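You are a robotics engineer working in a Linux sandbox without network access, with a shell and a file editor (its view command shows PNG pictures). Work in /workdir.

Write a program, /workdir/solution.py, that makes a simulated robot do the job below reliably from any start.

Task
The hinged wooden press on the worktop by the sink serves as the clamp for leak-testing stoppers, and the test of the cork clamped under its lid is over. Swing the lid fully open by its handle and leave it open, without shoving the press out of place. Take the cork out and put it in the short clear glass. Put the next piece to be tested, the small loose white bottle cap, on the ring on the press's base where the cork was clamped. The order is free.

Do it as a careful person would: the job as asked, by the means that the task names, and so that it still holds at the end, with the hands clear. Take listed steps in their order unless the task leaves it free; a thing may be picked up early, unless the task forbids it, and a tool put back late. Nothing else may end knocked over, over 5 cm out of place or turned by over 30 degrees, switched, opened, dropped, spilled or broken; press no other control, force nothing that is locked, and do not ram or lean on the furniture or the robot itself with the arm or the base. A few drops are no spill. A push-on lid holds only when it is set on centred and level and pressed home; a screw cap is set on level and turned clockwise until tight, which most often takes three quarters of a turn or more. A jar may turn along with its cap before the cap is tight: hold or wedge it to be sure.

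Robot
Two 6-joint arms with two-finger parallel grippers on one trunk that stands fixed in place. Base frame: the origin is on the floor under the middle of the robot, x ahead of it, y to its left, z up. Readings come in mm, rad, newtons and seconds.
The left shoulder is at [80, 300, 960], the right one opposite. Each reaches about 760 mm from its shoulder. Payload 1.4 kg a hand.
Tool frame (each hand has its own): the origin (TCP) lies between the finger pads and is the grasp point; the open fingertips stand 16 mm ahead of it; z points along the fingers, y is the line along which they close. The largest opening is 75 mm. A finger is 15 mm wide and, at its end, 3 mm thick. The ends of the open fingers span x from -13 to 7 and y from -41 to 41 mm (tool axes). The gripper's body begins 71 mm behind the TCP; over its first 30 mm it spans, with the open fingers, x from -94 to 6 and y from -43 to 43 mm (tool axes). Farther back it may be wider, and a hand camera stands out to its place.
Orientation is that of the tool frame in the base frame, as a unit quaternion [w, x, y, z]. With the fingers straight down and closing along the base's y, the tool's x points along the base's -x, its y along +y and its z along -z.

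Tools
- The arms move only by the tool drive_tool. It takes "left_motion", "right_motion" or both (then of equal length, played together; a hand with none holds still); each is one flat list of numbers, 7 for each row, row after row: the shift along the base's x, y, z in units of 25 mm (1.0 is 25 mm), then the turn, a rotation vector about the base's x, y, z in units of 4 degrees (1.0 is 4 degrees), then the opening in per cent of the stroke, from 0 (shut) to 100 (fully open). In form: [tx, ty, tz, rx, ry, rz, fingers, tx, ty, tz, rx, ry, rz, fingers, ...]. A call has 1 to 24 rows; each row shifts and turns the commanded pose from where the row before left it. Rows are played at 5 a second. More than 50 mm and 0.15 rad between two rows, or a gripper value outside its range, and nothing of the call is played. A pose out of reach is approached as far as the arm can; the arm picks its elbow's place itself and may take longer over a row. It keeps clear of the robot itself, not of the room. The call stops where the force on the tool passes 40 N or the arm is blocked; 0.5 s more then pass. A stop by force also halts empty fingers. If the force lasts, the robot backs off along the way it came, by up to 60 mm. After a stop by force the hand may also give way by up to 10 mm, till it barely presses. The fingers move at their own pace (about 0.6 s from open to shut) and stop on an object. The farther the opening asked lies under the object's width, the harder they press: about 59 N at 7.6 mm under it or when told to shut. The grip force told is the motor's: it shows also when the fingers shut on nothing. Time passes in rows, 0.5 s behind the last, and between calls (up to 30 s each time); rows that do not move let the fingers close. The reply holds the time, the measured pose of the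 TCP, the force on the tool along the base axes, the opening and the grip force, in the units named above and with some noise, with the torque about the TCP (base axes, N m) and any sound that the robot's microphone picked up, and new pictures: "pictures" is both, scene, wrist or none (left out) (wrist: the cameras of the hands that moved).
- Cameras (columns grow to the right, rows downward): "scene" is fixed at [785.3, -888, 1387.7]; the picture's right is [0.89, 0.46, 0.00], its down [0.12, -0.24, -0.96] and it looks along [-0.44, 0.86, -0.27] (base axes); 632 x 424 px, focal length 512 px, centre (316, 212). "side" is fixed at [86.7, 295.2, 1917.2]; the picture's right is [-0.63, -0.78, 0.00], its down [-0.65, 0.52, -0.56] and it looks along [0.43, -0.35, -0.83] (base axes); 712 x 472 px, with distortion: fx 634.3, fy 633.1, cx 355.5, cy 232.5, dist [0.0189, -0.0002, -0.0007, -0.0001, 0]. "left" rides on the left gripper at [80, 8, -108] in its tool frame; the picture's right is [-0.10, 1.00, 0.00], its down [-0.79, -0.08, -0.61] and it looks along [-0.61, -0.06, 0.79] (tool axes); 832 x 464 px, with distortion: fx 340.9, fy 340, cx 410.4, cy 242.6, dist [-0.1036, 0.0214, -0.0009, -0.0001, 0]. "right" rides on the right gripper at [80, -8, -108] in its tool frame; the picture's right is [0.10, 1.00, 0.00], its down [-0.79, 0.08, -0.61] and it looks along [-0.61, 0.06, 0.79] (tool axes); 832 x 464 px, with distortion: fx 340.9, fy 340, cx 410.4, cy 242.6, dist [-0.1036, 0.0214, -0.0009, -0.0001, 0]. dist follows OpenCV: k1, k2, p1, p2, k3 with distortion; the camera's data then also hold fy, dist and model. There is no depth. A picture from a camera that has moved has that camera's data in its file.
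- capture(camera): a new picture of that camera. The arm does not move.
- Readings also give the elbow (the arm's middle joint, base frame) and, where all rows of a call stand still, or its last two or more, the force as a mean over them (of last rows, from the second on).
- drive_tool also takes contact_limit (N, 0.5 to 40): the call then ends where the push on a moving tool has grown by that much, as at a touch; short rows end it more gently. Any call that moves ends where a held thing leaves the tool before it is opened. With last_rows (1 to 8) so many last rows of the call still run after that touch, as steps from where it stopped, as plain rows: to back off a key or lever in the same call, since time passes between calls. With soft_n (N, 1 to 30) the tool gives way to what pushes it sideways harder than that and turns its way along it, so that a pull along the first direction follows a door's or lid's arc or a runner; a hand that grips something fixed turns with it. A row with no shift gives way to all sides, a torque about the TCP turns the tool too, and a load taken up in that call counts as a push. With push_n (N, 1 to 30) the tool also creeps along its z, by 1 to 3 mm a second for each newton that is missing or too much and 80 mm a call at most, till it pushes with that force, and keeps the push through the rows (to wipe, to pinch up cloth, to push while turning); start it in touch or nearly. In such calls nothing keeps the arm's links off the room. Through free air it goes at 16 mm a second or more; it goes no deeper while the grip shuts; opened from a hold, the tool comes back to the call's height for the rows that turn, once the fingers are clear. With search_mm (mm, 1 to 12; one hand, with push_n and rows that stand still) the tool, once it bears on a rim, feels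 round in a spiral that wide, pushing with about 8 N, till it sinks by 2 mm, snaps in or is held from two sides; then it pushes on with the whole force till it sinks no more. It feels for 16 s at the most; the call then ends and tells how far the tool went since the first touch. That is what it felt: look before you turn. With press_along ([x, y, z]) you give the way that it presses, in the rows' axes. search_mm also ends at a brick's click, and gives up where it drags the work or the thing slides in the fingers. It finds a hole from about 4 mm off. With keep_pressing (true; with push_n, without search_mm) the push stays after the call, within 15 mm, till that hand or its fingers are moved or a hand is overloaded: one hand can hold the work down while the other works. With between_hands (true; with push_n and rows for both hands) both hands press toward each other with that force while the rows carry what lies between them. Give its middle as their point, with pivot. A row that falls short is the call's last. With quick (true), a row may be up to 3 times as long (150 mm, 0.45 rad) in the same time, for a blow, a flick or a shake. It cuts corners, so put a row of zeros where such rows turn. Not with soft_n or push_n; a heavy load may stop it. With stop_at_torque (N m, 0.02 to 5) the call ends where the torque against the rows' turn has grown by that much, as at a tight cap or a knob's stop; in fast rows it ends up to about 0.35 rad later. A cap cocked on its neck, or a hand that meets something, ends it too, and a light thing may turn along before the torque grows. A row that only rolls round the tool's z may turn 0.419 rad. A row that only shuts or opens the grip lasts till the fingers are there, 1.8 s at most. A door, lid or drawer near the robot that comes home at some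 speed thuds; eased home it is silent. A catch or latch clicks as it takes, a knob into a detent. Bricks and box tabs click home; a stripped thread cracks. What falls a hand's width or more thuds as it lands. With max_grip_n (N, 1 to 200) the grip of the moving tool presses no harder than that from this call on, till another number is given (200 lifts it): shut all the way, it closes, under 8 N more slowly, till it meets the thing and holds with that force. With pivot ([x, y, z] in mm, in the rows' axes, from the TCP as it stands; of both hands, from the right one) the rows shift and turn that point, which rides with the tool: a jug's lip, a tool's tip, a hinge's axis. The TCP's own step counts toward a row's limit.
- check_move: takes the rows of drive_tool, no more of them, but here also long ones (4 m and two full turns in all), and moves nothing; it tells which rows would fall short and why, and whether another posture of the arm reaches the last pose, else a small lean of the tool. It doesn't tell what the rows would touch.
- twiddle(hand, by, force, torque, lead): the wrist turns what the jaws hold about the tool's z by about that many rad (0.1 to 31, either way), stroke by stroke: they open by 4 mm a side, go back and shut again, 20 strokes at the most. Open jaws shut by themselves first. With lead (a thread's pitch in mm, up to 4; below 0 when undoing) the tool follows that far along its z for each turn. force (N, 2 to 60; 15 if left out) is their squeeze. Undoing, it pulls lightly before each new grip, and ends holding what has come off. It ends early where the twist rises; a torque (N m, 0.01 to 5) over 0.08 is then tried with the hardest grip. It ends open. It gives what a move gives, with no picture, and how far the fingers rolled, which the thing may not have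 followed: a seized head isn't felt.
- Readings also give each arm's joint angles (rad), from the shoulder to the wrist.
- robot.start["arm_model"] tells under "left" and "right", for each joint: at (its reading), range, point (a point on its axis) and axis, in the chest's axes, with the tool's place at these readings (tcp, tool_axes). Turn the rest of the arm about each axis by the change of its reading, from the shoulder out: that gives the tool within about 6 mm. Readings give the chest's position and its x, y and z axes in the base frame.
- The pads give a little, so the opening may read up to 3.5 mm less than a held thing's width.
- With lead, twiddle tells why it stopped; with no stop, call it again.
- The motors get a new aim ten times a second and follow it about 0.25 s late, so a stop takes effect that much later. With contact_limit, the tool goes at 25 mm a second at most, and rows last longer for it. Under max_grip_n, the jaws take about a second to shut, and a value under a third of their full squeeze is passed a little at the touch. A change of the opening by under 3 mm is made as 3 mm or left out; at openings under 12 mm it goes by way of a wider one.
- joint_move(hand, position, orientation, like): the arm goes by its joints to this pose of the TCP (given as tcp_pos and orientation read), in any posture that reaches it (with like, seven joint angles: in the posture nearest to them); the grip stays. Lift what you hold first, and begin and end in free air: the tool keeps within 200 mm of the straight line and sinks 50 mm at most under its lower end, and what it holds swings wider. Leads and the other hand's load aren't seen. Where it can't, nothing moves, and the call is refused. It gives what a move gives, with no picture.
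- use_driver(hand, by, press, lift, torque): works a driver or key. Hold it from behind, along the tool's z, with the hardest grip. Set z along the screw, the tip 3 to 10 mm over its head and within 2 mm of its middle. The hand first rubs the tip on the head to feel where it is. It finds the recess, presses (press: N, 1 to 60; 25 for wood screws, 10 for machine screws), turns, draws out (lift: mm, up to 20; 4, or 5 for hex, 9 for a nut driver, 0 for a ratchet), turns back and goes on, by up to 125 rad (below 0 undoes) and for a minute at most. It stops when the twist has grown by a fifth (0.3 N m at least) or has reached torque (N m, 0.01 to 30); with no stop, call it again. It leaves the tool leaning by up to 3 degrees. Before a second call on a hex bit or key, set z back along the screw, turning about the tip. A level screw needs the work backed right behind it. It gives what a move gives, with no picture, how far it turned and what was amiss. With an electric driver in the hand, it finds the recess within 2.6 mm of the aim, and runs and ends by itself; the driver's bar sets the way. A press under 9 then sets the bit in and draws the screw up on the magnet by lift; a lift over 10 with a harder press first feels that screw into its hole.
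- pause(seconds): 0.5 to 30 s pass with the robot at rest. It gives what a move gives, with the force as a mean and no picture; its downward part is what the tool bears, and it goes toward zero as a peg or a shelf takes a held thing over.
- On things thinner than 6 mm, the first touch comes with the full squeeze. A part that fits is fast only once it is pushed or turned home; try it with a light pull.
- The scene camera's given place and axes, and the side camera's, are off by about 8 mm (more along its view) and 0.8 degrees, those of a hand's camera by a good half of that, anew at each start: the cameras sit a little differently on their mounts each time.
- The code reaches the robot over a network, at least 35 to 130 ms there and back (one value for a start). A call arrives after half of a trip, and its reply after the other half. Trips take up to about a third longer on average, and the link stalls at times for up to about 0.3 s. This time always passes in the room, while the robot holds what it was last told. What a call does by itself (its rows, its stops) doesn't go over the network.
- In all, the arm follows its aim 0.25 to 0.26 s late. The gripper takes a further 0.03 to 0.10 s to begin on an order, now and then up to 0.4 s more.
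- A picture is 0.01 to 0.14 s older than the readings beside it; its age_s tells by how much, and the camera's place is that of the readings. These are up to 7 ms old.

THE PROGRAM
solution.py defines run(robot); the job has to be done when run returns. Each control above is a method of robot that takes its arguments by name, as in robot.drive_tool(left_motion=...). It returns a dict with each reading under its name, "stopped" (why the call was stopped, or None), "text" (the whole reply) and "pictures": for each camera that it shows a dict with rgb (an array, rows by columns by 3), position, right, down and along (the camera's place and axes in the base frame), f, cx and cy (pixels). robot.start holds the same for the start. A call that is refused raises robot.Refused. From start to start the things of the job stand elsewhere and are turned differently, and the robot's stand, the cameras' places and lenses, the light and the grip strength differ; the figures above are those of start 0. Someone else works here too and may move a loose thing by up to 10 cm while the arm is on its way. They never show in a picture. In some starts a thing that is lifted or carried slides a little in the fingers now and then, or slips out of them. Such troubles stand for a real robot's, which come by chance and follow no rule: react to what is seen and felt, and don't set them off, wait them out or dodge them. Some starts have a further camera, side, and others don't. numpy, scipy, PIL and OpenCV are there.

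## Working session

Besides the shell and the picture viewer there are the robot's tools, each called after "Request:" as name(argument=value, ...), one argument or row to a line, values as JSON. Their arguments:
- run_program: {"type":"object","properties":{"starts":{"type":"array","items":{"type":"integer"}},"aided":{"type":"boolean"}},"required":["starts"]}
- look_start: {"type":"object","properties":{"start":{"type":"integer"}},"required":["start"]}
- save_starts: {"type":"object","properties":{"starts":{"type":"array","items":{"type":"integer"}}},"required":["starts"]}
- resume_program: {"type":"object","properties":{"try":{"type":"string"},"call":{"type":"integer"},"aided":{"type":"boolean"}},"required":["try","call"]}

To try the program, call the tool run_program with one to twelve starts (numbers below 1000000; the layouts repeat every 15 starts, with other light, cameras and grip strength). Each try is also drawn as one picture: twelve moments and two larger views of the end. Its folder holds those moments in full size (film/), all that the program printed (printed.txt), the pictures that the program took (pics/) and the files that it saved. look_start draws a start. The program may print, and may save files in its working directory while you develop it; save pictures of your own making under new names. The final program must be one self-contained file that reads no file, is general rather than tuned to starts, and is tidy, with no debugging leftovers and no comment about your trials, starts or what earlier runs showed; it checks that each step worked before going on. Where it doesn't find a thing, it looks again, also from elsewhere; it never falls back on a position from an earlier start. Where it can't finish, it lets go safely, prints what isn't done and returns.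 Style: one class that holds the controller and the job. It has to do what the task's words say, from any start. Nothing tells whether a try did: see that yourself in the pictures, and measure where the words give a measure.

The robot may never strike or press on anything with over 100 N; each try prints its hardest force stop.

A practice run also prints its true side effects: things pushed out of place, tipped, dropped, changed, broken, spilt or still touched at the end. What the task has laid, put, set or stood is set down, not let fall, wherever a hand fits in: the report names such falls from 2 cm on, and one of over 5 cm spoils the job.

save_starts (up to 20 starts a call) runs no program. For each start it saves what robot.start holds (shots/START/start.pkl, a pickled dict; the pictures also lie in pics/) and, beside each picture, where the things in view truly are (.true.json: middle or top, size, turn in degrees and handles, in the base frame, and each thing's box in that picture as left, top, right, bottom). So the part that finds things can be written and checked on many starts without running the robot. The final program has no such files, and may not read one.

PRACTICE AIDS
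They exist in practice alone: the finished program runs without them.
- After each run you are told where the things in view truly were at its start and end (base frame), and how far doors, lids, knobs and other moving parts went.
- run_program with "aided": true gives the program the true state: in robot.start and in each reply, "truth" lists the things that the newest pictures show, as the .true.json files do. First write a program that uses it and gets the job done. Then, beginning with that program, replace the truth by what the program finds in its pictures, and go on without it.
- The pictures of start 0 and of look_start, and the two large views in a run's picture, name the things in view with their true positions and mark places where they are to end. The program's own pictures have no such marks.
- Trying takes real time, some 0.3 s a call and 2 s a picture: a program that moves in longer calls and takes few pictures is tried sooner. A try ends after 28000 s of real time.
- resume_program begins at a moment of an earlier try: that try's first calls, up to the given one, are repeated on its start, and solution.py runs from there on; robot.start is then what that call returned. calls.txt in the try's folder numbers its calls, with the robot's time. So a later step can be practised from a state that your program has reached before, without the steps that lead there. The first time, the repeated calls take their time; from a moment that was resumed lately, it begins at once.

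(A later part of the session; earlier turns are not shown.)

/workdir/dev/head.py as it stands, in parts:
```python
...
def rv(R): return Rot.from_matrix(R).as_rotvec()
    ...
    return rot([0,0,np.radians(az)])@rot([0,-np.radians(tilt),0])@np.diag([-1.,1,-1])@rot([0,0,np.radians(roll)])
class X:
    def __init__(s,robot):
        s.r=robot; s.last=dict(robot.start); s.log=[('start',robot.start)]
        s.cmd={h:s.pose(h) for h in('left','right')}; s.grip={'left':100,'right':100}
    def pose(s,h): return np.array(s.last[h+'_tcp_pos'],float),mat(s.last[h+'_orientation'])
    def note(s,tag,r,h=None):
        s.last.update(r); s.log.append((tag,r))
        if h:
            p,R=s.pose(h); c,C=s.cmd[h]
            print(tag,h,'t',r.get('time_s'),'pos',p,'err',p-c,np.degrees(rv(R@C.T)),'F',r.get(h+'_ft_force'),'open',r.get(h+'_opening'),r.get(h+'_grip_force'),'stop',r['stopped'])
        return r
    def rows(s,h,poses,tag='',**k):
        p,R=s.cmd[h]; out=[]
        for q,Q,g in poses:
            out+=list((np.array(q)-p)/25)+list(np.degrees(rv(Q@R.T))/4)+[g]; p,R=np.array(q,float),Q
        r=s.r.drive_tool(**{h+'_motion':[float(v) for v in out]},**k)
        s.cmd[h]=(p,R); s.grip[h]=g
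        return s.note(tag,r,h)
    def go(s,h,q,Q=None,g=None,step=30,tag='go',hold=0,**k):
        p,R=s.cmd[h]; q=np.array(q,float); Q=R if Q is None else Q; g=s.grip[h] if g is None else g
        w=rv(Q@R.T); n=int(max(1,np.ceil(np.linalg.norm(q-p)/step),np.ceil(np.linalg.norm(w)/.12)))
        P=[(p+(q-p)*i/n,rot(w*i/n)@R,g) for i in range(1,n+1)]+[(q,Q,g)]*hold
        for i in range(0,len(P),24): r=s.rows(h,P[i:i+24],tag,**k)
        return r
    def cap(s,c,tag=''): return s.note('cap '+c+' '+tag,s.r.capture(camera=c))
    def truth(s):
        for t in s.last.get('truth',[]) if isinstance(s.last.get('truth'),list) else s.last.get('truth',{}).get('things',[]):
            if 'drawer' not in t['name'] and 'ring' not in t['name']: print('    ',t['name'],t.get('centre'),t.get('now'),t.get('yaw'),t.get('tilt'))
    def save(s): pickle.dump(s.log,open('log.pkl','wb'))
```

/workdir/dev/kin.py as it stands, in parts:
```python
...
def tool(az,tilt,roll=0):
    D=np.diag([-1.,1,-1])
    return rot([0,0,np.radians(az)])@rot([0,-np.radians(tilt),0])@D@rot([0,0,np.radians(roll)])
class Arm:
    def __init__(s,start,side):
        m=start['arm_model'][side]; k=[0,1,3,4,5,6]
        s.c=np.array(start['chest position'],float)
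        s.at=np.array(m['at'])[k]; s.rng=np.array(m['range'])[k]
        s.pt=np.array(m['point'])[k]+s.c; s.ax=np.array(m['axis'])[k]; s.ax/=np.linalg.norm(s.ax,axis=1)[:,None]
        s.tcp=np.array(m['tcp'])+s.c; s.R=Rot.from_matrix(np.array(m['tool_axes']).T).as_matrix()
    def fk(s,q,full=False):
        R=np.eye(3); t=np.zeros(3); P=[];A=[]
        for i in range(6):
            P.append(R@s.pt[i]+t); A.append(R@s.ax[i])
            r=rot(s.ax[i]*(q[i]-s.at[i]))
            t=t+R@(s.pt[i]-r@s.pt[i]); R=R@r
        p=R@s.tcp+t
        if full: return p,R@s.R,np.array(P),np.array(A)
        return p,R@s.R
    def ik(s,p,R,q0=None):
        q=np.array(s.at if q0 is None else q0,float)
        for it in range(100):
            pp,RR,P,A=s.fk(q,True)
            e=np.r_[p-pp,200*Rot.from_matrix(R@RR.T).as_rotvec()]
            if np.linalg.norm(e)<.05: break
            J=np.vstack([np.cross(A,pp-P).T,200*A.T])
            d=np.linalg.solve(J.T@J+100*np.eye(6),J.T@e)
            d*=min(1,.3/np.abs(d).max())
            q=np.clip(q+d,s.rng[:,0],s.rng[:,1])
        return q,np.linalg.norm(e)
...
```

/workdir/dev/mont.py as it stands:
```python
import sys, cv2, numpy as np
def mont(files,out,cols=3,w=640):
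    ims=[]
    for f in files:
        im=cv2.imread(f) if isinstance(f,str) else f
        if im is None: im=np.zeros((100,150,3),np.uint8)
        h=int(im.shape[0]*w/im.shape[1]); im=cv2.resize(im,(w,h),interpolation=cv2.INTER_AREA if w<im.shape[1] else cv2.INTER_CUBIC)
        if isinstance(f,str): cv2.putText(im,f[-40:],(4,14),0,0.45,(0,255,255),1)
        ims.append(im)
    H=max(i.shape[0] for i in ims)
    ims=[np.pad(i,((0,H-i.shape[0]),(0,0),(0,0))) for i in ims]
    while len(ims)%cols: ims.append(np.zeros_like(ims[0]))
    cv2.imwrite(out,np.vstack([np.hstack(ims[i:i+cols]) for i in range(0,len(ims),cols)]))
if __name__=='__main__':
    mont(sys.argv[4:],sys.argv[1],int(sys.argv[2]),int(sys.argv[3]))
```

View /workdir/dev/m1.png

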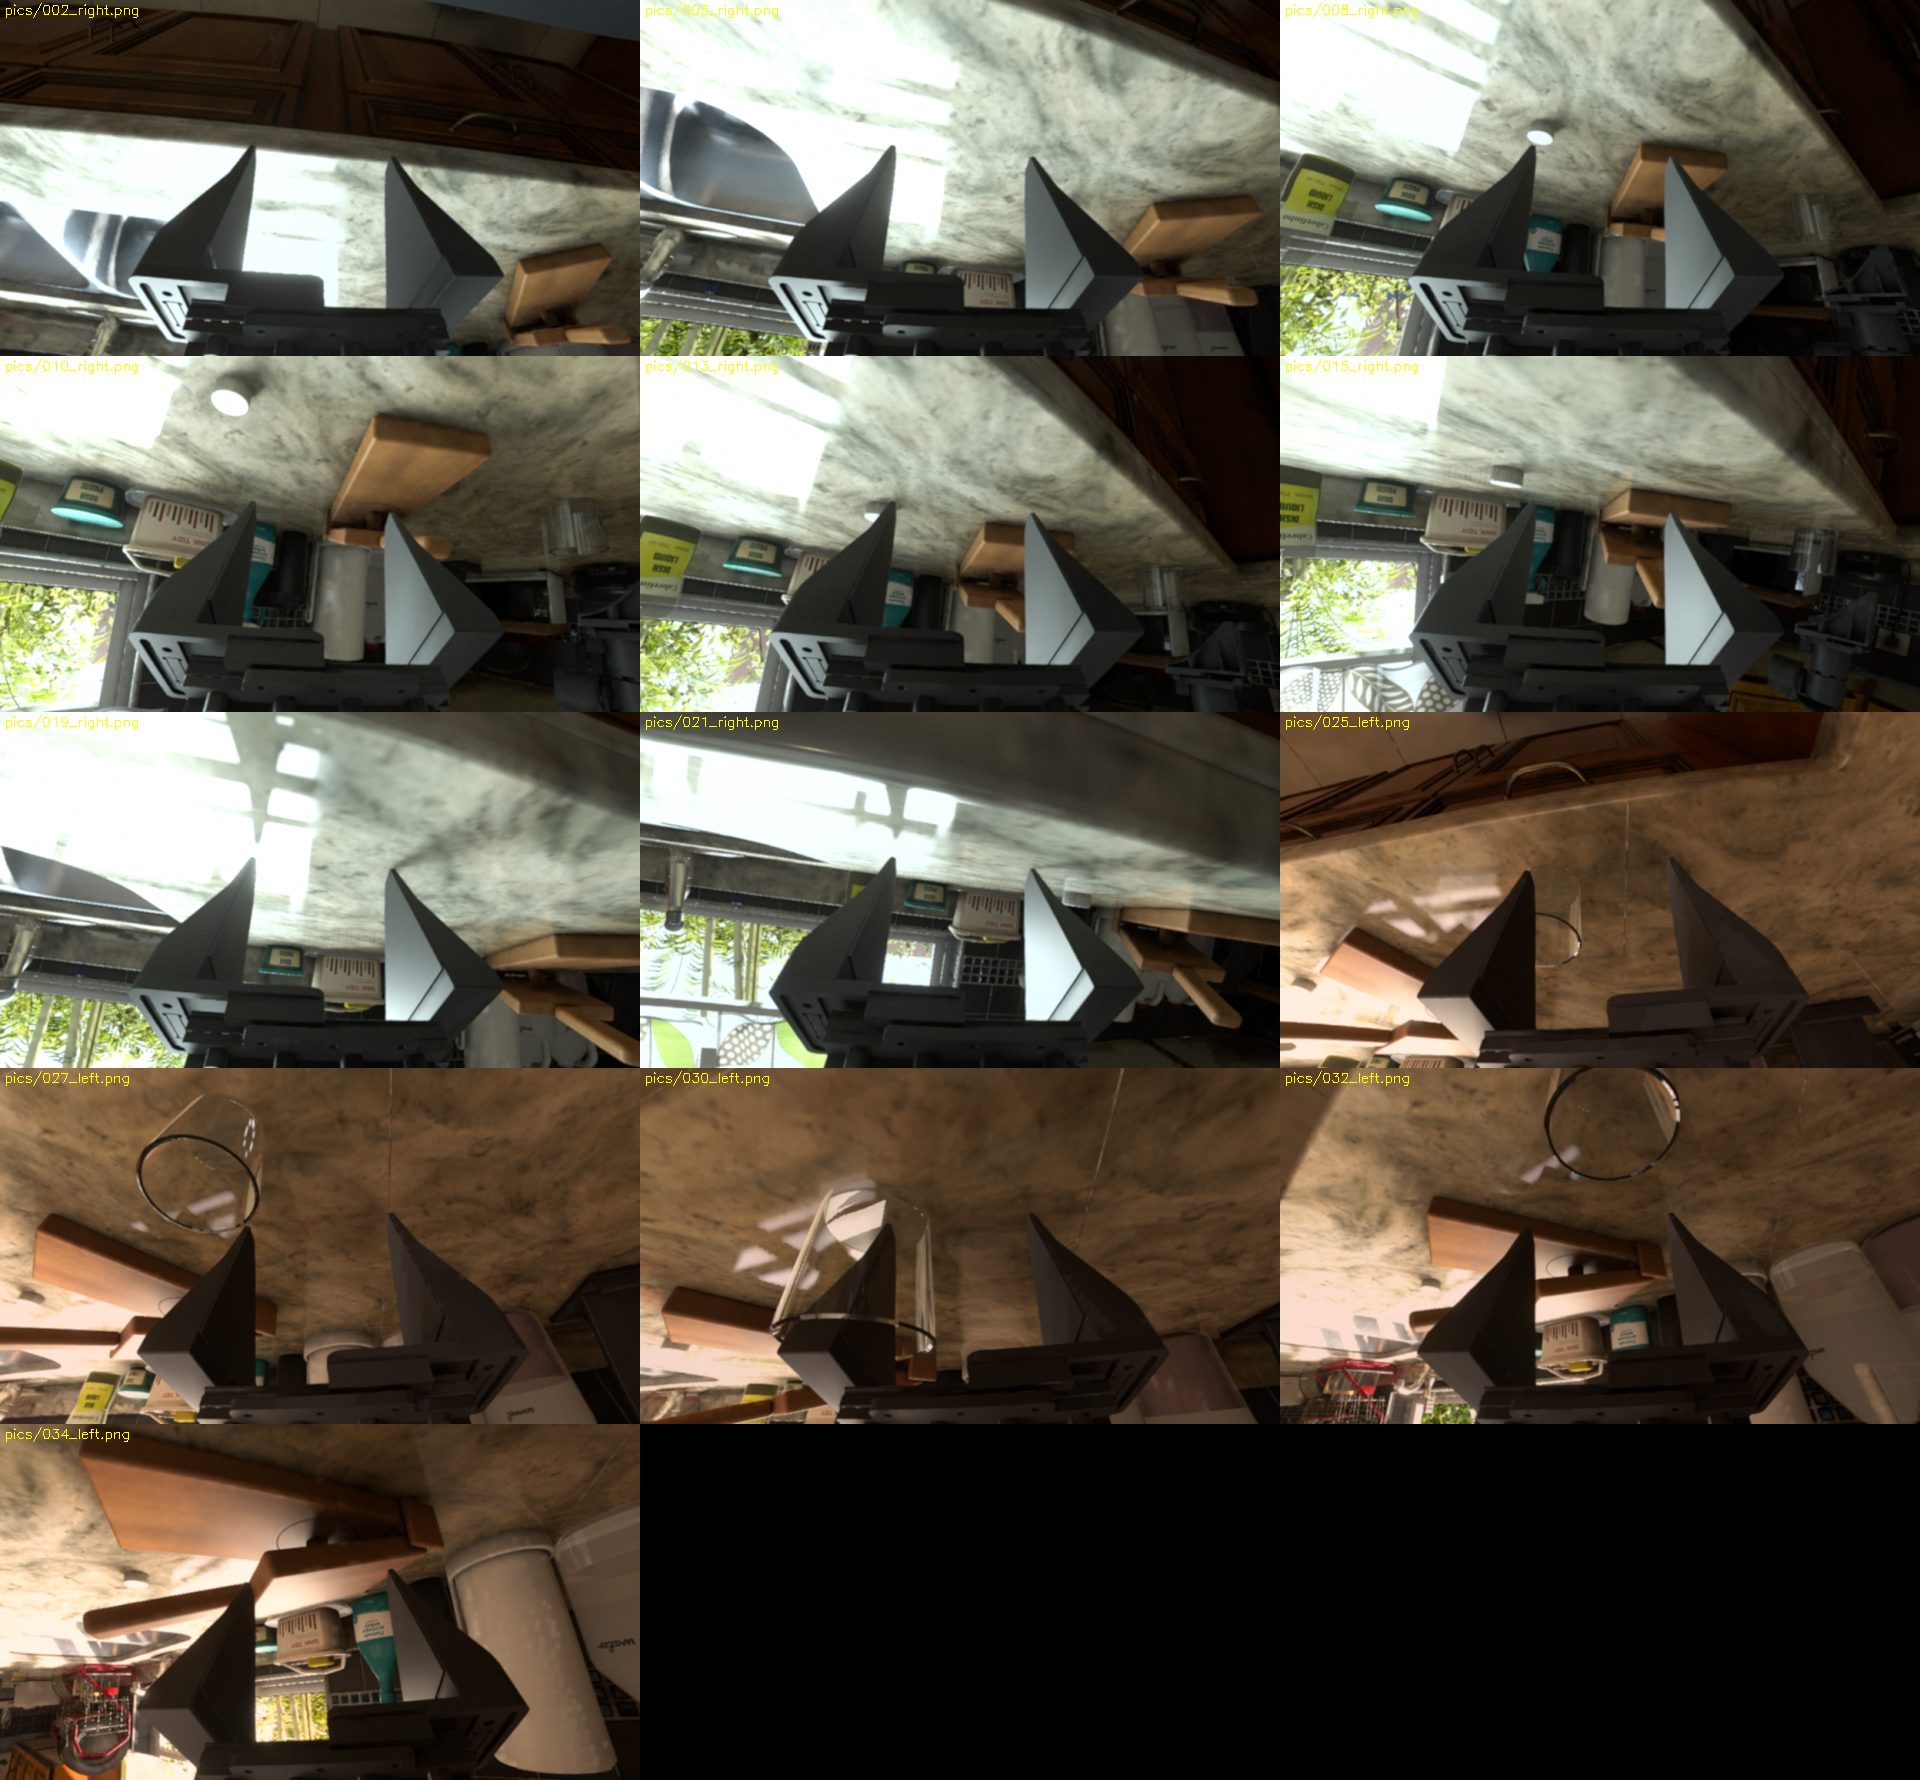

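```bash
cd /workdir/dev; cat > sw.py <<'E'
from kin import *
np.set_printoptions(precision=2,suppress=True,linewidth=170)
st=pickle.load(open('/workdir/shots/0/start.pkl','rb'))
L,Rr=Arm(st,'left'),Arm(st,'right')
def lidframe(phi,dy=0):
    u=np.array([-.866,-.5,0]); v=np.array([-.5,.866,0]); z=np.array([0,0,1.]); p=np.radians(phi)
    return np.array([677,56+dy,956.]),u*np.cos(p)+z*np.sin(p),v,-u*np.sin(p)+z*np.cos(p)
def cage(phi,r,al,be,depth=0,dy=0):
    o,a,b,n=lidframe(phi,dy); al,be=np.radians([al,be])
    z=-b*np.cos(al)+a*np.sin(al); x=-a*np.cos(al)-b*np.sin(al)
    z=z*np.cos(be)+n*np.sin(be); y=np.cross(z,x)
    return o+a*r+n*13+z*depth,np.c_[x,y,z]
def side(phi,r,t,dy=0):
    o,a,b,n=lidframe(phi,dy)
    return o+a*r+n*13,tool(30,t)
if __name__=='__main__':
  for dy in(0,50):
    print('dy',dy)
    for phi in(14.5,50,80,100,112):
        for r in(195,215):
            s=''
            for be in(0,15,30):
                ok=[]
                for al in range(-40,50,10):
                    p,R=cage(phi,r,al,be,0,dy)
                    if min(L.ik(p,R,q0)[1] for q0 in ([.5,1,1.5,0,1.57,-1],[.3,1.5,2.5,0,1.57,0],[.5,1,1.5,0,1.57,1]))<.5: ok.append(al)
                s+=f' be{be}:{ok[:1]+ok[-1:]}'
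            for nm,A in(('L',L),('R',Rr)):
                ok=[t for t in range(30,160,10) if A.ik(*side(phi,r,t,dy),[0,1,1.5,0,1.57,0])[1]<.5]
                s+=f' side{nm}:{ok[:1]+ok[-1:]}'
            print(phi,r,s)
E
time python3 sw.py
```

```text
dy 0
14.5 195  be0:[-40, 30] be15:[-40, 0] be30:[] sideL:[80, 90] sideR:[30, 100]
14.5 215  be0:[-40, 30] be15:[-40, 0] be30:[] sideL:[80, 90] sideR:[30, 100]
50 195  be0:[-40, 30] be15:[-40, 20] be30:[-40, 20] sideL:[90, 110] sideR:[60, 120]
50 215  be0:[-40, 30] be15:[-40, 20] be30:[-40, 20] sideL:[90, 110] sideR:[60, 120]
80 195  be0:[-10, 40] be15:[-20, 40] be30:[-20, 40] sideL:[100, 120] sideR:[90, 150]
80 215  be0:[0, 40] be15:[-10, 40] be30:[-20, 40] sideL:[100, 120] sideR:[90, 150]
100 195  be0:[20, 40] be15:[10, 40] be30:[0, 40] sideL:[] sideR:[]
100 215  be0:[20, 40] be15:[10, 40] be30:[10, 40] sideL:[] sideR:[]
112 195  be0:[] be15:[20, 40] be30:[20, 40] sideL:[] sideR:[]
112 215  be0:[] be15:[30, 40] be30:[20, 40] sideL:[] sideR:[]
dy 50
14.5 195  be0:[-40, 30] be15:[-40, 0] be30:[] sideL:[60, 90] sideR:[40, 110]
14.5 215  be0:[-40, 30] be15:[-40, 0] be30:[] sideL:[60, 90] sideR:[40, 100]
50 195  be0:[-40, 20] be15:[-40, 20] be30:[-40, 10] sideL:[80, 110] sideR:[70, 120]
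50 215  be0:[-40, 20] be15:[-40, 20] be30:[-40, 10] sideL:[80, 110] sideR:[70, 120]
80 195  be0:[-10, 30] be15:[-20, 40] be30:[-30, 40] sideL:[90, 130] sideR:[90, 140]
80 215  be0:[-10, 40] be15:[-20, 40] be30:[-30, 40] sideL:[90, 130] sideR:[100, 140]
100 195  be0:[10, 40] be15:[0, 40] be30:[0, 40] sideL:[100, 120] sideR:[]
100 215  be0:[20, 40] be15:[10, 40] be30:[0, 40] sideL:[110, 120] sideR:[]
112 195  be0:[] be15:[20, 40] be30:[10, 40] sideL:[] sideR:[]
112 215  be0:[] be15:[20, 40] be30:[20, 40] sideL:[] sideR:[]
real	0m19.187s
user	0m19.250s
sys	0m0.044s
```

```bash
cd /workdir; python3 - <<'E'
h=open('dev/head.py').read()
k=open('dev/kin.py').read()
arm=k[k.index('class Arm:'):k.index("if __name__")]
h=h.replace('class X:',arm+'class X:')
h=h.replace("s.cmd={h:s.pose(h)","s.arm={h:Arm(robot.start,h) for h in('left','right')}; s.cmd={h:s.pose(h)")
h=h.replace("        return s.note(tag,r,h)\n","""        s.note(tag,r,h)
        bad=[v for a,v in r.items() if 'reach' in a]
        if bad: print('   REACH',bad)
        if bad or r['stopped']: s.cmd[h]=s.pose(h)
        return r
    def q(s,h): return np.array(s.last[h+'_joint angles'])[[0,1,3,4,5,6]]
    def travel(s,h,p,R,g=None,tag='travel',**k):
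        A=s.arm[h]; q0=A.ik(*s.cmd[h],s.q(h))[0]; q1,e=A.ik(np.array(p,float),R,q0)
        if e>.5: print('IK fails',tag,e,q1)
        g=s.grip[h] if g is None else g
        for n in range(1,80):
            P=[A.fk(q0+(q1-q0)*i/n) for i in range(n+1)]
            if all(np.linalg.norm(a[0]-b[0])<35 and np.linalg.norm(rv(a[1]@b[1].T))<.13 for a,b in zip(P,P[1:])): break
        P=[(a,b,g) for a,b in P[1:]]
        for i in range(0,len(P),24): r=s.rows(h,P[i:i+24],tag,**k)
        return r
""")
h+='''
def lidframe(phi,dy=0):
    u=np.array([-.866,-.5,0]); v=np.array([-.5,.866,0]); z=np.array([0,0,1.]); p=np.radians(phi)
    return np.array([677,56+dy,956.]),u*np.cos(p)+z*np.sin(p),v,-u*np.sin(p)+z*np.cos(p)
def cage(phi,r,al,be,depth=0,dy=0):
    o,a,b,n=lidframe(phi,dy); al,be=np.radians([al,be])
    z=-b*np.cos(al)+a*np.sin(al); x=-a*np.cos(al)-b*np.sin(al)
    z=z*np.cos(be)+n*np.sin(be); y=np.cross(z,x)
    return o+a*r+n*13+z*depth,np.c_[x,y,z]
'''
open('dev/head.py','w').write(h)
E
cat dev/head.py > solution.py; cat >> solution.py <<'E'
def run(robot):
    x=X(robot)
    try:
        x.travel('right',[330,-330,1100],tool(0,20))
        x.travel('right',[440,-140,1120],tool(25,28)); x.cap('right')
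        x.travel('right',[480,-250,1020],tool(6,15)); x.cap('right')
        x.travel('right',[400,-330,1100],tool(0,25))
        x.travel('left',[400,250,1120],tool(-8,25)); x.cap('left')
        x.travel('left',[480,110,1150],tool(-25,38)); x.cap('left')
        p,R=cage(14.5,220,-15,0,-70); x.travel('left',p+[0,0,70],R); x.cap('left')
        x.go('left',p,R); x.cap('left'); x.cap('scene')
        x.go('left',*cage(14.5,220,-15,0,8),step=15); x.cap('left'); x.cap('scene'); x.cap('side')
        x.go('left',*cage(14.5,220,-15,0,8),g=45,hold=3); x.cap('left'); x.truth()
        def P(phi): return cage(phi,220,np.interp(phi,[14.5,112],[-15,25]),np.interp(phi,[40,112],[0,25]),8)
        for a,b in((14.5,30),(30,45),(45,60),(60,75),(75,85),(85,95),(95,102)):
            x.rows('left',[(*P(f),45) for f in np.linspace(a,b,6)[1:]],f'swing{b}'); x.cap('scene'); x.truth()
            if b in(45,85,95): x.cap('left'); x.cap('side')
        x.rows('left',[(*P(102),100)]*3,'open'); x.cap('scene'); x.truth()
        p,R=x.cmd['left']; x.go('left',p-R[:,2]*60); x.cap('left'); x.cap('scene'); x.truth()
    finally: x.save()
E
```

```text
(no output)
```

Request:
run_program(
  starts=[4],
  aided=true,
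)

```text
start 4: the program ran to its end; ended at 35 s after 46 calls; force stops 0; side effects: none; picture: runs/003_start4/film.png
truly, at the start (base frame, mm): plantain press lid middle [591.0, 6.0, 994.0], turned to 14.5 degrees (shut 0.0, open 112.0); bottle cork middle [597.0, 10.0, 963.0], turned -90.0 degrees; rum glass middle [427.0, 268.0, 958.0], turned -54.0 degrees; lid middle [520.0, -250.0, 928.0], turned -90.0 degrees; ring on the plantain press top [597.0, 10.0, 948.0], turned 120.0 degrees; cutlery cupboard left drawer middle [519.0, 230.0, 765.0], slid to 0.0 (shut 0.0, open 420.0); plantain press middle [562.0, -11.0, 948.0], turned -60.0 degrees
truly, at the end (base frame, mm): plantain press lid middle [720.0, 81.0, 1050.0], turned to 112.0 degrees (shut 0.0, open 112.0); bottle cork middle [597.0, 10.0, 963.0], turned -90.0 degrees; rum glass middle [427.0, 268.0, 958.0], turned -54.0 degrees; lid middle [520.0, -250.0, 928.0], turned -90.0 degrees; ring on the plantain press top [597.0, 10.0, 948.0], turned 120.0 degrees; paper towel roll middle [865.0, 179.0, 1079.0], turned -105.0 degrees; lid middle [922.0, 52.0, 1110.0], turned -30.0 degrees; paper towel holder middle [866.0, 176.0, 1065.0], turned -78.0 degrees; spray bottle trigger middle [915.0, -20.0, 1143.0], turned to -0.0 degrees (shut 0.0, open 20.0); plantain press middle [562.0, -10.0, 948.0], turned -60.0 degrees; shaker bottle middle [922.0, 52.0, 1008.0], turned -30.0 degrees; spray bottle middle [915.0, -55.0, 1054.0], turned -90.0 degrees; lid middle [893.0, 340.0, 1215.0], turned -78.0 degrees; gallon jug middle [888.0, 339.0, 1069.0], turned -78.0 degrees; scouring sponge middle [895.0, -198.0, 991.0]; sink caddy middle [902.0, -228.0, 998.0], turned -90.0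 degrees
truly, parts that move: plantain press lid turns from 0 (shut) to 112 (open) degrees: 14.5 at the start, 14.5 to 112 on the way, 112 at the end; cutlery cupboard left drawer slides from 0 (shut) to 420 (open) mm: 0 at the start, 0 to 0 on the way, 0 at the end; cutlery cupboard right drawer slides from 0 (shut) to 420 (open) mm: 0 at the start, 0 to 0 on the way, 0 at the end; spray bottle trigger turns from 0 (shut) to 20 (open) degrees: -0 at the start, -0 to -0 on the way, -0 at the end
0 stop None
     plantain press lid [705.0, 72.0, 1057.0] 101.5 None None
     bottle cork [597.0, 10.0, 963.0] None -90.0 0
     rum glass [427.0, 268.0, 958.0] None -54.0 0
     lid [520.0, -250.0, 928.0] None -90.0 0
     paper towel roll [865.0, 179.0, 1079.0] None -105.0 0
     lid [922.0, 52.0, 1110.0] None -30.0 0
     spray bottle trigger [915.0, -20.0, 1143.0] -0.0 None None
     paper towel holder [866.0, 176.0, 1065.0] None -78.0 0
     shaker bottle [922.0, 52.0, 1008.0] None -30.0 0
     spray bottle [915.0, -55.0, 1054.0] None -90.0 0
     plantain press [562.0, -10.0, 948.0] None -60.0 0
     lid [893.0, 340.0, 1215.0] None -78.0 0
     gallon jug [888.0, 339.0, 1069.0] None -78.0 0
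     sink caddy [902.0, -228.0, 998.0] None -90.0 0
open left t 33.2 pos [ 732.6   82.2 1175.6] err [-1.5  1.3  5.1] [ 0.1 -0.6  0.3] F [-5.8, 0.9, -1.5] open 75.0 0.1 stop None
     plantain press lid [714.0, 77.0, 1053.0] 107.5 None None
     bottle cork [597.0, 10.0, 963.0] None -90.0 0
     rum glass [427.0, 268.0, 958.0] None -54.0 0
     lid [520.0, -250.0, 928.0] None -90.0 0
     paper towel roll [865.0, 179.0, 1079.0] None -105.0 0
     lid [922.0, 52.0, 1110.0] None -30.0 0
     spray bottle trigger [915.0, -20.0, 1143.0] -0.0 None None
     paper towel holder [866.0, 176.0, 1065.0] None -78.0 0
     shaker bottle [922.0, 52.0, 1008.0] None -30.0 0
     spray bottle [915.0, -55.0, 1054.0] None -90.0 0
     plantain press [562.0, -10.0, 948.0] None -60.0 0
     lid [893.0, 340.0, 1215.0] None -78.0 0
     gallon jug [888.0, 339.0, 1069.0] None -78.0 0
     sink caddy [902.0, -228.0, 998.0] None -90.0 0
go left t 34.3 pos [ 689.2  111.6 1149.5] err [ 3.4 -1.6 -6.1] [0.2 0.3 0.2] F [11.0, -2.6, 1.5] open 75.0 0.1 stop None
     plantain press lid [720.0, 81.0, 1050.0] 112.0 None None
     bottle cork [597.0, 10.0, 963.0] None -90.0 0
     rum glass [427.0, 268.0, 958.0] None -54.0 0
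     lid [520.0, -250.0, 928.0] None -90.0 0
     paper towel roll [865.0, 179.0, 1079.0] None -105.0 0
     lid [922.0, 52.0, 1110.0] None -30.0 0
     paper towel holder [866.0, 176.0, 1065.0] None -78.0 0
     spray bottle trigger [915.0, -20.0, 1143.0] -0.0 None None
     plantain press [562.0, -10.0, 948.0] None -60.0 0
     shaker bottle [922.0, 52.0, 1008.0] None -30.0 0
     spray bottle [915.0, -55.0, 1054.0] None -90.0 0
     lid [893.0, 340.0, 1215.0] None -78.0 0
     gallon jug [888.0, 339.0, 1069.0] None -78.0 0
     sink caddy [902.0, -228.0, 998.0] None -90.0 0
```

```bash
cd /workdir/runs/003_start4; grep -v '^     [^p]' printed.txt | grep -v 'paper' | cut -c1-170;  python3 ../../dev/mont.py ../../dev/m1.png 3 600 $(ls pics/*_right.png pics/*_left.png | grep -v 000_) $(ls pics/*side.png | tail -4)
```

```text
travel right t 1.8 pos [ 327.1 -331.1 1096.8] err [-2.9 -1.1 -3.2] [-0.2  1.1  0.1] F [-3.1, -0.1, -5.4] open 75.0 0.0 stop None
travel right t 3.9 pos [ 439.1 -139.4 1122.1] err [-0.9  0.6  2.1] [ 0.5 -0.4  0.1] F [-0.5, -0.1, 0.9] open 75.0 0.0 stop None
travel right t 5.6 pos [ 478.2 -249.5 1024. ] err [-1.8  0.5  4. ] [ 0.2 -0.6  0.3] F [5.0, 1.6, 3.5] open 75.0 0.1 stop None
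travel right t 7.3 pos [ 402.3 -330.3 1097.8] err [ 2.3 -0.3 -2.2] [-0.3  0.5 -0.2] F [5.8, 0.7, 5.3] open 75.0 0.2 stop None
travel left t 8.7 pos [ 397.5  251.2 1119.1] err [-2.5  1.2 -0.9] [0.  0.4 0.1] F [-5.5, 1.9, -6.1] open 75.0 0.1 stop None
IK fails travel 13.698440549086193 [ 0.4  0.6  0.3  1.5  1.6 -0. ]
travel left t 10.4 pos [ 478.1  110.8 1150.6] err [ 0.1 -0.1  3. ] [-0.4 -0.4  0.2] F [-2.2, 1.8, -1.0] open 75.0 0.0 stop None
travel left t 14.0 pos [ 449.3    1.6 1095. ] err [ 2.9  0.7 -3.2] [0.4 0.5 0.5] F [5.4, -4.2, -0.4] open 75.0 0.1 stop None
go left t 15.3 pos [ 447.7    1.7 1033.4] err [1.3 0.8 5.2] [-0.3 -0.3  0.4] F [0.9, 0.5, 3.5] open 75.0 0.1 stop None
go left t 17.3 pos [ 499.9  -52.9 1026.1] err [-1.1  1.7  2.9] [-0.3 -0.3 -0.1] F [-5.5, 5.8, 0.6] open 75.0 0.1 stop None
go left t 19.2 pos [ 500.   -52.9 1025.6] err [-1.   1.7  2.4] [-0.1 -0.2 -0.1] F [-2.3, 2.3, 1.2] open 33.7 0.0 stop None
     plantain press lid [591.0, 6.0, 994.0] 14.5 None None
     plantain press [562.0, -11.0, 948.0] None -60.0 0
swing30 left t 20.9 pos [ 518.6  -46.1 1056.6] err [ -3.9  -3.8 -20.1] [ 1.7  1.8 -0.7] F [-1.8, -0.6, -4.0] open 33.7 0.6 stop None
     plantain press lid [597.0, 10.0, 1008.0] 23.2 None None
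     plantain press [562.0, -10.0, 948.0] None -60.0 0
swing45 left t 22.6 pos [ 550.4  -24.7 1114. ] err [-4.2 -0.8 -6.7] [ 0.9  1.  -0.2] F [-7.1, 2.9, -2.6] open 33.7 0.4 stop None
     plantain press lid [614.0, 20.0, 1034.0] 40.7 None None
     plantain press [562.0, -10.0, 948.0] None -60.0 0
swing60 left t 24.5 pos [ 590.8   -3.3 1149.5] err [-5.2 -3.4 -4.4] [ 0.6  0.9 -0.7] F [-4.1, 0.6, -1.7] open 33.7 0.1 stop None
     plantain press lid [633.0, 31.0, 1050.0] 55.5 None None
     plantain press [562.0, -10.0, 948.0] None -60.0 0
swing75 left t 26.2 pos [ 638.2   24.3 1171.6] err [-5.3 -3.5 -2. ] [ 0.4  0.7 -1.3] F [-10.4, 2.3, -3.1] open 33.7 0.1 stop None
     plantain press lid [657.0, 44.0, 1060.0] 71.1 None None
     plantain press [562.0, -10.0, 948.0] None -60.0 0
swing85 left t 27.9 pos [ 673.1   44.3 1180.9] err [-4.  -3.1  2.6] [ 0.4 -0.5 -0.8] F [-8.5, 1.9, -2.5] open 33.7 0.1 stop None
     plantain press lid [674.0, 54.0, 1062.0] 81.9 None None
     plantain press [562.0, -10.0, 948.0] None -60.0 0
swing95 left t 29.8 pos [ 706.6   65.1 1181.7] err [-4.2 -2.1  5.6] [ 0.  -1.1 -0.5] F [1.6, -0.6, -0.1] open 33.7 0.1 stop None
     plantain press lid [693.0, 65.0, 1061.0] 93.6 None None
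     plantain press [562.0, -10.0, 948.0] None -60.0 0
swing102 left t 31.6 pos [ 731.6   80.3 1175.8] err [-2.5 -0.6  5.3] [ 0.1 -0.7 -0.2] F [-16.9, 4.6, -4.7] open 33.7 0.0 stop None
     plantain press lid [705.0, 72.0, 1057.0] 101.5 None None
     plantain press [562.0, -10.0, 948.0] None -60.0 0
open left t 33.2 pos [ 732.6   82.2 1175.6] err [-1.5  1.3  5.1] [ 0.1 -0.6  0.3] F [-5.8, 0.9, -1.5] open 75.0 0.1 stop None
     plantain press lid [714.0, 77.0, 1053.0] 107.5 None None
     plantain press [562.0, -10.0, 948.0] None -60.0 0
go left t 34.3 pos [ 689.2  111.6 1149.5] err [ 3.4 -1.6 -6.1] [0.2 0.3 0.2] F [11.0, -2.6, 1.5] open 75.0 0.1 stop None
     plantain press lid [720.0, 81.0, 1050.0] 112.0 None None
     plantain press [562.0, -10.0, 948.0] None -60.0 0
```

View /workdir/dev/m1.png

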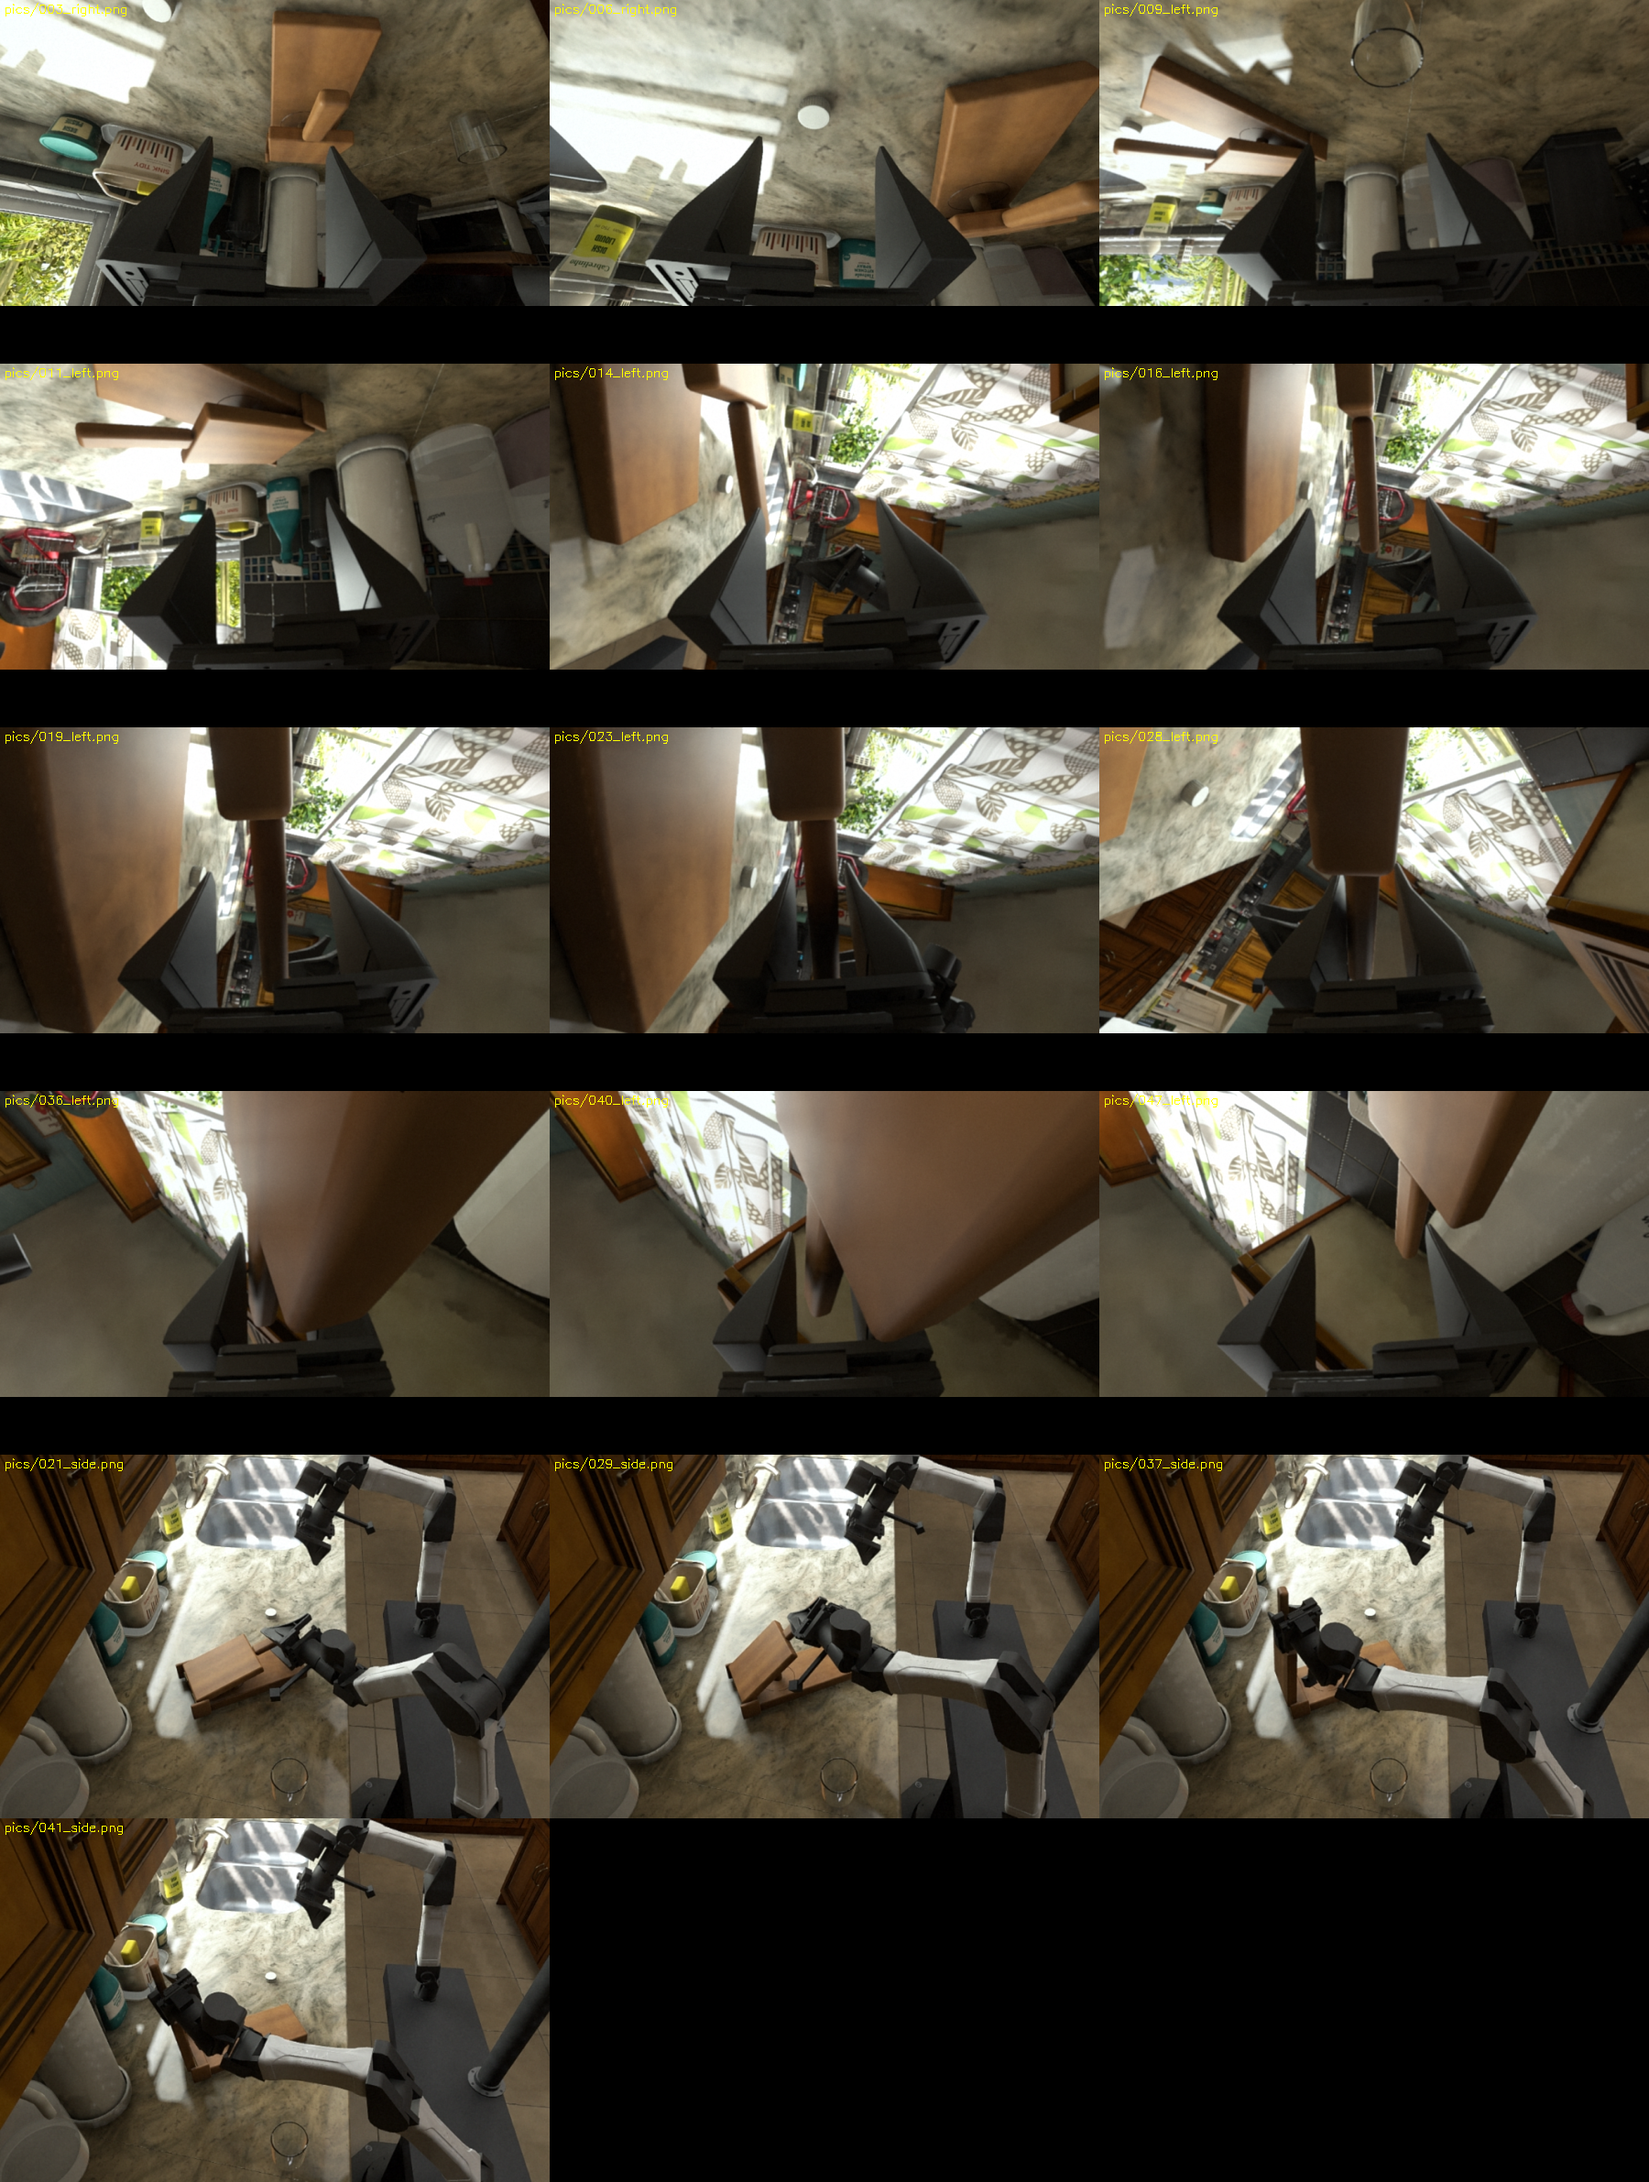

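```bash
cd /workdir/dev; cat > geo.py <<'E'
import numpy as np, cv2, pickle, json
from scipy.spatial.transform import Rotation as Rot
np.set_printoptions(precision=1,suppress=True,linewidth=170)
def rot(v): return Rot.from_rotvec(v).as_matrix()
def rv(R): return Rot.from_matrix(R).as_rotvec()
class Cam:
    def __init__(s,p):
        s.rgb=p['rgb']; s.p=np.array(p['position'],float); s.R=Rot.from_matrix(np.c_[p['right'],p['down'],p['along']]).as_matrix()
        s.f=np.array([p['f'],p.get('fy',p['f'])]); s.c=np.array([p['cx'],p['cy']]); s.d=np.array(p.get('dist',np.zeros(5)),float)
    def moved(s,x):
        import copy; c=copy.copy(s); c.p=s.p+x[:3]; c.R=rot(np.radians(x[3:6]))@s.R; return c
    def proj(s,P):
        Q=(np.asarray(P,float)-s.p)@s.R; z=np.maximum(Q[...,2],1); x=Q[...,0]/z; y=Q[...,1]/z; r=np.minimum(x*x+y*y,4)
        k=1+r*(s.d[0]+r*(s.d[1]+r*s.d[4]))
        return np.stack([x*k+2*s.d[2]*x*y+s.d[3]*(r+2*x*x),y*k+s.d[2]*(r+2*y*y)+2*s.d[3]*x*y],-1)*s.f+s.c
    def ray(s,uv):
        K=np.array([[s.f[0],0,s.c[0]],[0,s.f[1],s.c[1]],[0,0,1]])
        n=cv2.undistortPointsIter(np.asarray(uv,float).reshape(-1,1,2),K,s.d,None,None,(3,30,1e-8)).reshape(-1,2)
        d=np.c_[n,np.ones(len(n))]@s.R.T; return d/np.linalg.norm(d,axis=1)[:,None]
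def pics(run):
    out=[]; last={}
    for i,(tag,r) in enumerate(pickle.load(open(f'/workdir/runs/{run}/log.pkl','rb'))):
        last.update(r)
        for c,p in r.get('pictures',{}).items(): out.append((i,c,p,dict(last)))
    return out
E
cat > fitdims.py <<'E'
from geo import *
from scipy.optimize import least_squares
from scipy.ndimage import map_coordinates
D=dict(b0=20,b1=282,bw=55,c0=-16,c1=24,ci=57,ch=52,l0=0,l1=170,lw=55,ln0=1,ln1=23,h1=285,hw=15,hn0=3,hn1=21,r=3,rh=5)
def boxes(D,phi,dy=0):
    u=np.array([-.866025,-.5,0]); v=np.array([-.5,.866025,0]); z=np.array([0,0,1.]); p=np.radians(phi); o=np.array([677,56+dy,920.])
    B=np.c_[u,v,z]; L=np.c_[u*np.cos(p)+z*np.sin(p),v,-u*np.sin(p)+z*np.cos(p)]; h=o+36*z
    return [(o,B,[D['b0'],-D['bw'],0],[D['b1'],D['bw'],28],D['r']),(o,B,[D['c0'],D['ci'],0],[D['c1'],69,D['ch']],2),(o,B,[D['c0'],-69,0],[D['c1'],-D['ci'],D['ch']],2),
      (h,L,[D['l0'],-D['lw'],D['ln0']],[D['l1'],D['lw'],D['ln1']],D['r']),(h,L,[D['l1']-3,-D['hw'],D['hn0']],[D['h1'],D['hw'],D['hn1']],D['rh'])]
def pts(bx,eye,n=14):
    P=[];T=[];N=[];S=[];I=[]
    for bi,(o,R,lo,hi,r) in enumerate(bx):
        lo=np.array(lo,float)+r; hi=np.array(hi,float)-r; e=(eye-o)@R
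        for a in range(3):
            b,c=(a+1)%3,(a+2)%3
            for sb in(-1,1):
                for sc in(-1,1):
                    p=np.zeros((n,3)); p[:,a]=np.linspace(lo[a],hi[a],n+2)[1:-1]; p[:,b]=hi[b] if sb>0 else lo[b]; p[:,c]=hi[c] if sc>0 else lo[c]
                    vb=(e[b]-p[0,b])*sb>r; vc=(e[c]-p[0,c])*sc>r
                    nb=np.zeros(3); nb[b]=sb; nb[c]=sc; nb/=2**.5
                    t=np.eye(3)[a]
                    if vb!=vc:
                        m=np.cross(t,e-p[0]); m/=np.linalg.norm(m); nb=m*np.sign(m@nb)
                    P.append((p+r*nb)@R.T+o); T.append(np.tile(R@t,(n,1))); N.append(np.tile(R@nb,(n,1))); S+= [int(vb)+int(vc)]*n; I+=[bi]*n
    return np.vstack(P),np.vstack(T),np.vstack(N),np.array(S),np.array(I)
def hidden(bx,P,I,eye):
    H=np.zeros(len(P),bool)
    for bi,(o,R,lo,hi,r) in enumerate(bx):
        p=(P-o)@R; d=(eye-o)@R-p
        t0=(np.array(lo)-p)/d; t1=(np.array(hi)-p)/d
        a=np.minimum(t0,t1).max(1); b=np.maximum(t0,t1).min(1)
        H|=(b>np.maximum(a,0))&(I!=bi)
    return H
def draw(cam,bx,s=2):
    P,T,N,S,I=pts(bx,cam.p,25); ok=(S>0)&~hidden(bx,P,I,cam.p)&((P-cam.p)@cam.R[:,2]>10)
    im=cv2.resize(cam.rgb[...,::-1],None,fx=s,fy=s,interpolation=cv2.INTER_CUBIC); im=(255*(im/255)**.7).astype(np.uint8)
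    for q,k in zip(cam.proj(P[ok]),S[ok]): cv2.circle(im,tuple(np.int32((q+.5)*s)),1,(0,255,0) if k==1 else (255,0,0),-1)
    return im
if __name__=='__main__':
    from mont import mont
    A=pics('003_start4'); ims=[]
    for i,c,p,l in A:
        if (i,c) in((3,'right'),(5,'right'),(10,'left'),(12,'left'),(14,'left'),(8,'left')): ims.append(draw(Cam(p),boxes(D,14.5),1))
    print([(i,c) for i,c,p,l in A])
    mont(ims,'m1.png',2,832)
E
python3 fitdims.py
```

```text
[(0, 'scene'), (0, 'right'), (0, 'left'), (0, 'side'), (3, 'right'), (5, 'right'), (8, 'left'), (10, 'left'), (12, 'left'), (14, 'left'), (15, 'scene'), (17, 'left'), (18, 'scene'), (19, 'side'), (21, 'left'), (23, 'scene'), (25, 'scene'), (26, 'left'), (27, 'side'), (29, 'scene'), (31, 'scene'), (33, 'scene'), (34, 'left'), (35, 'side'), (37, 'scene'), (38, 'left'), (39, 'side'), (41, 'scene'), (43, 'scene'), (45, 'left'), (46, 'scene')]
```

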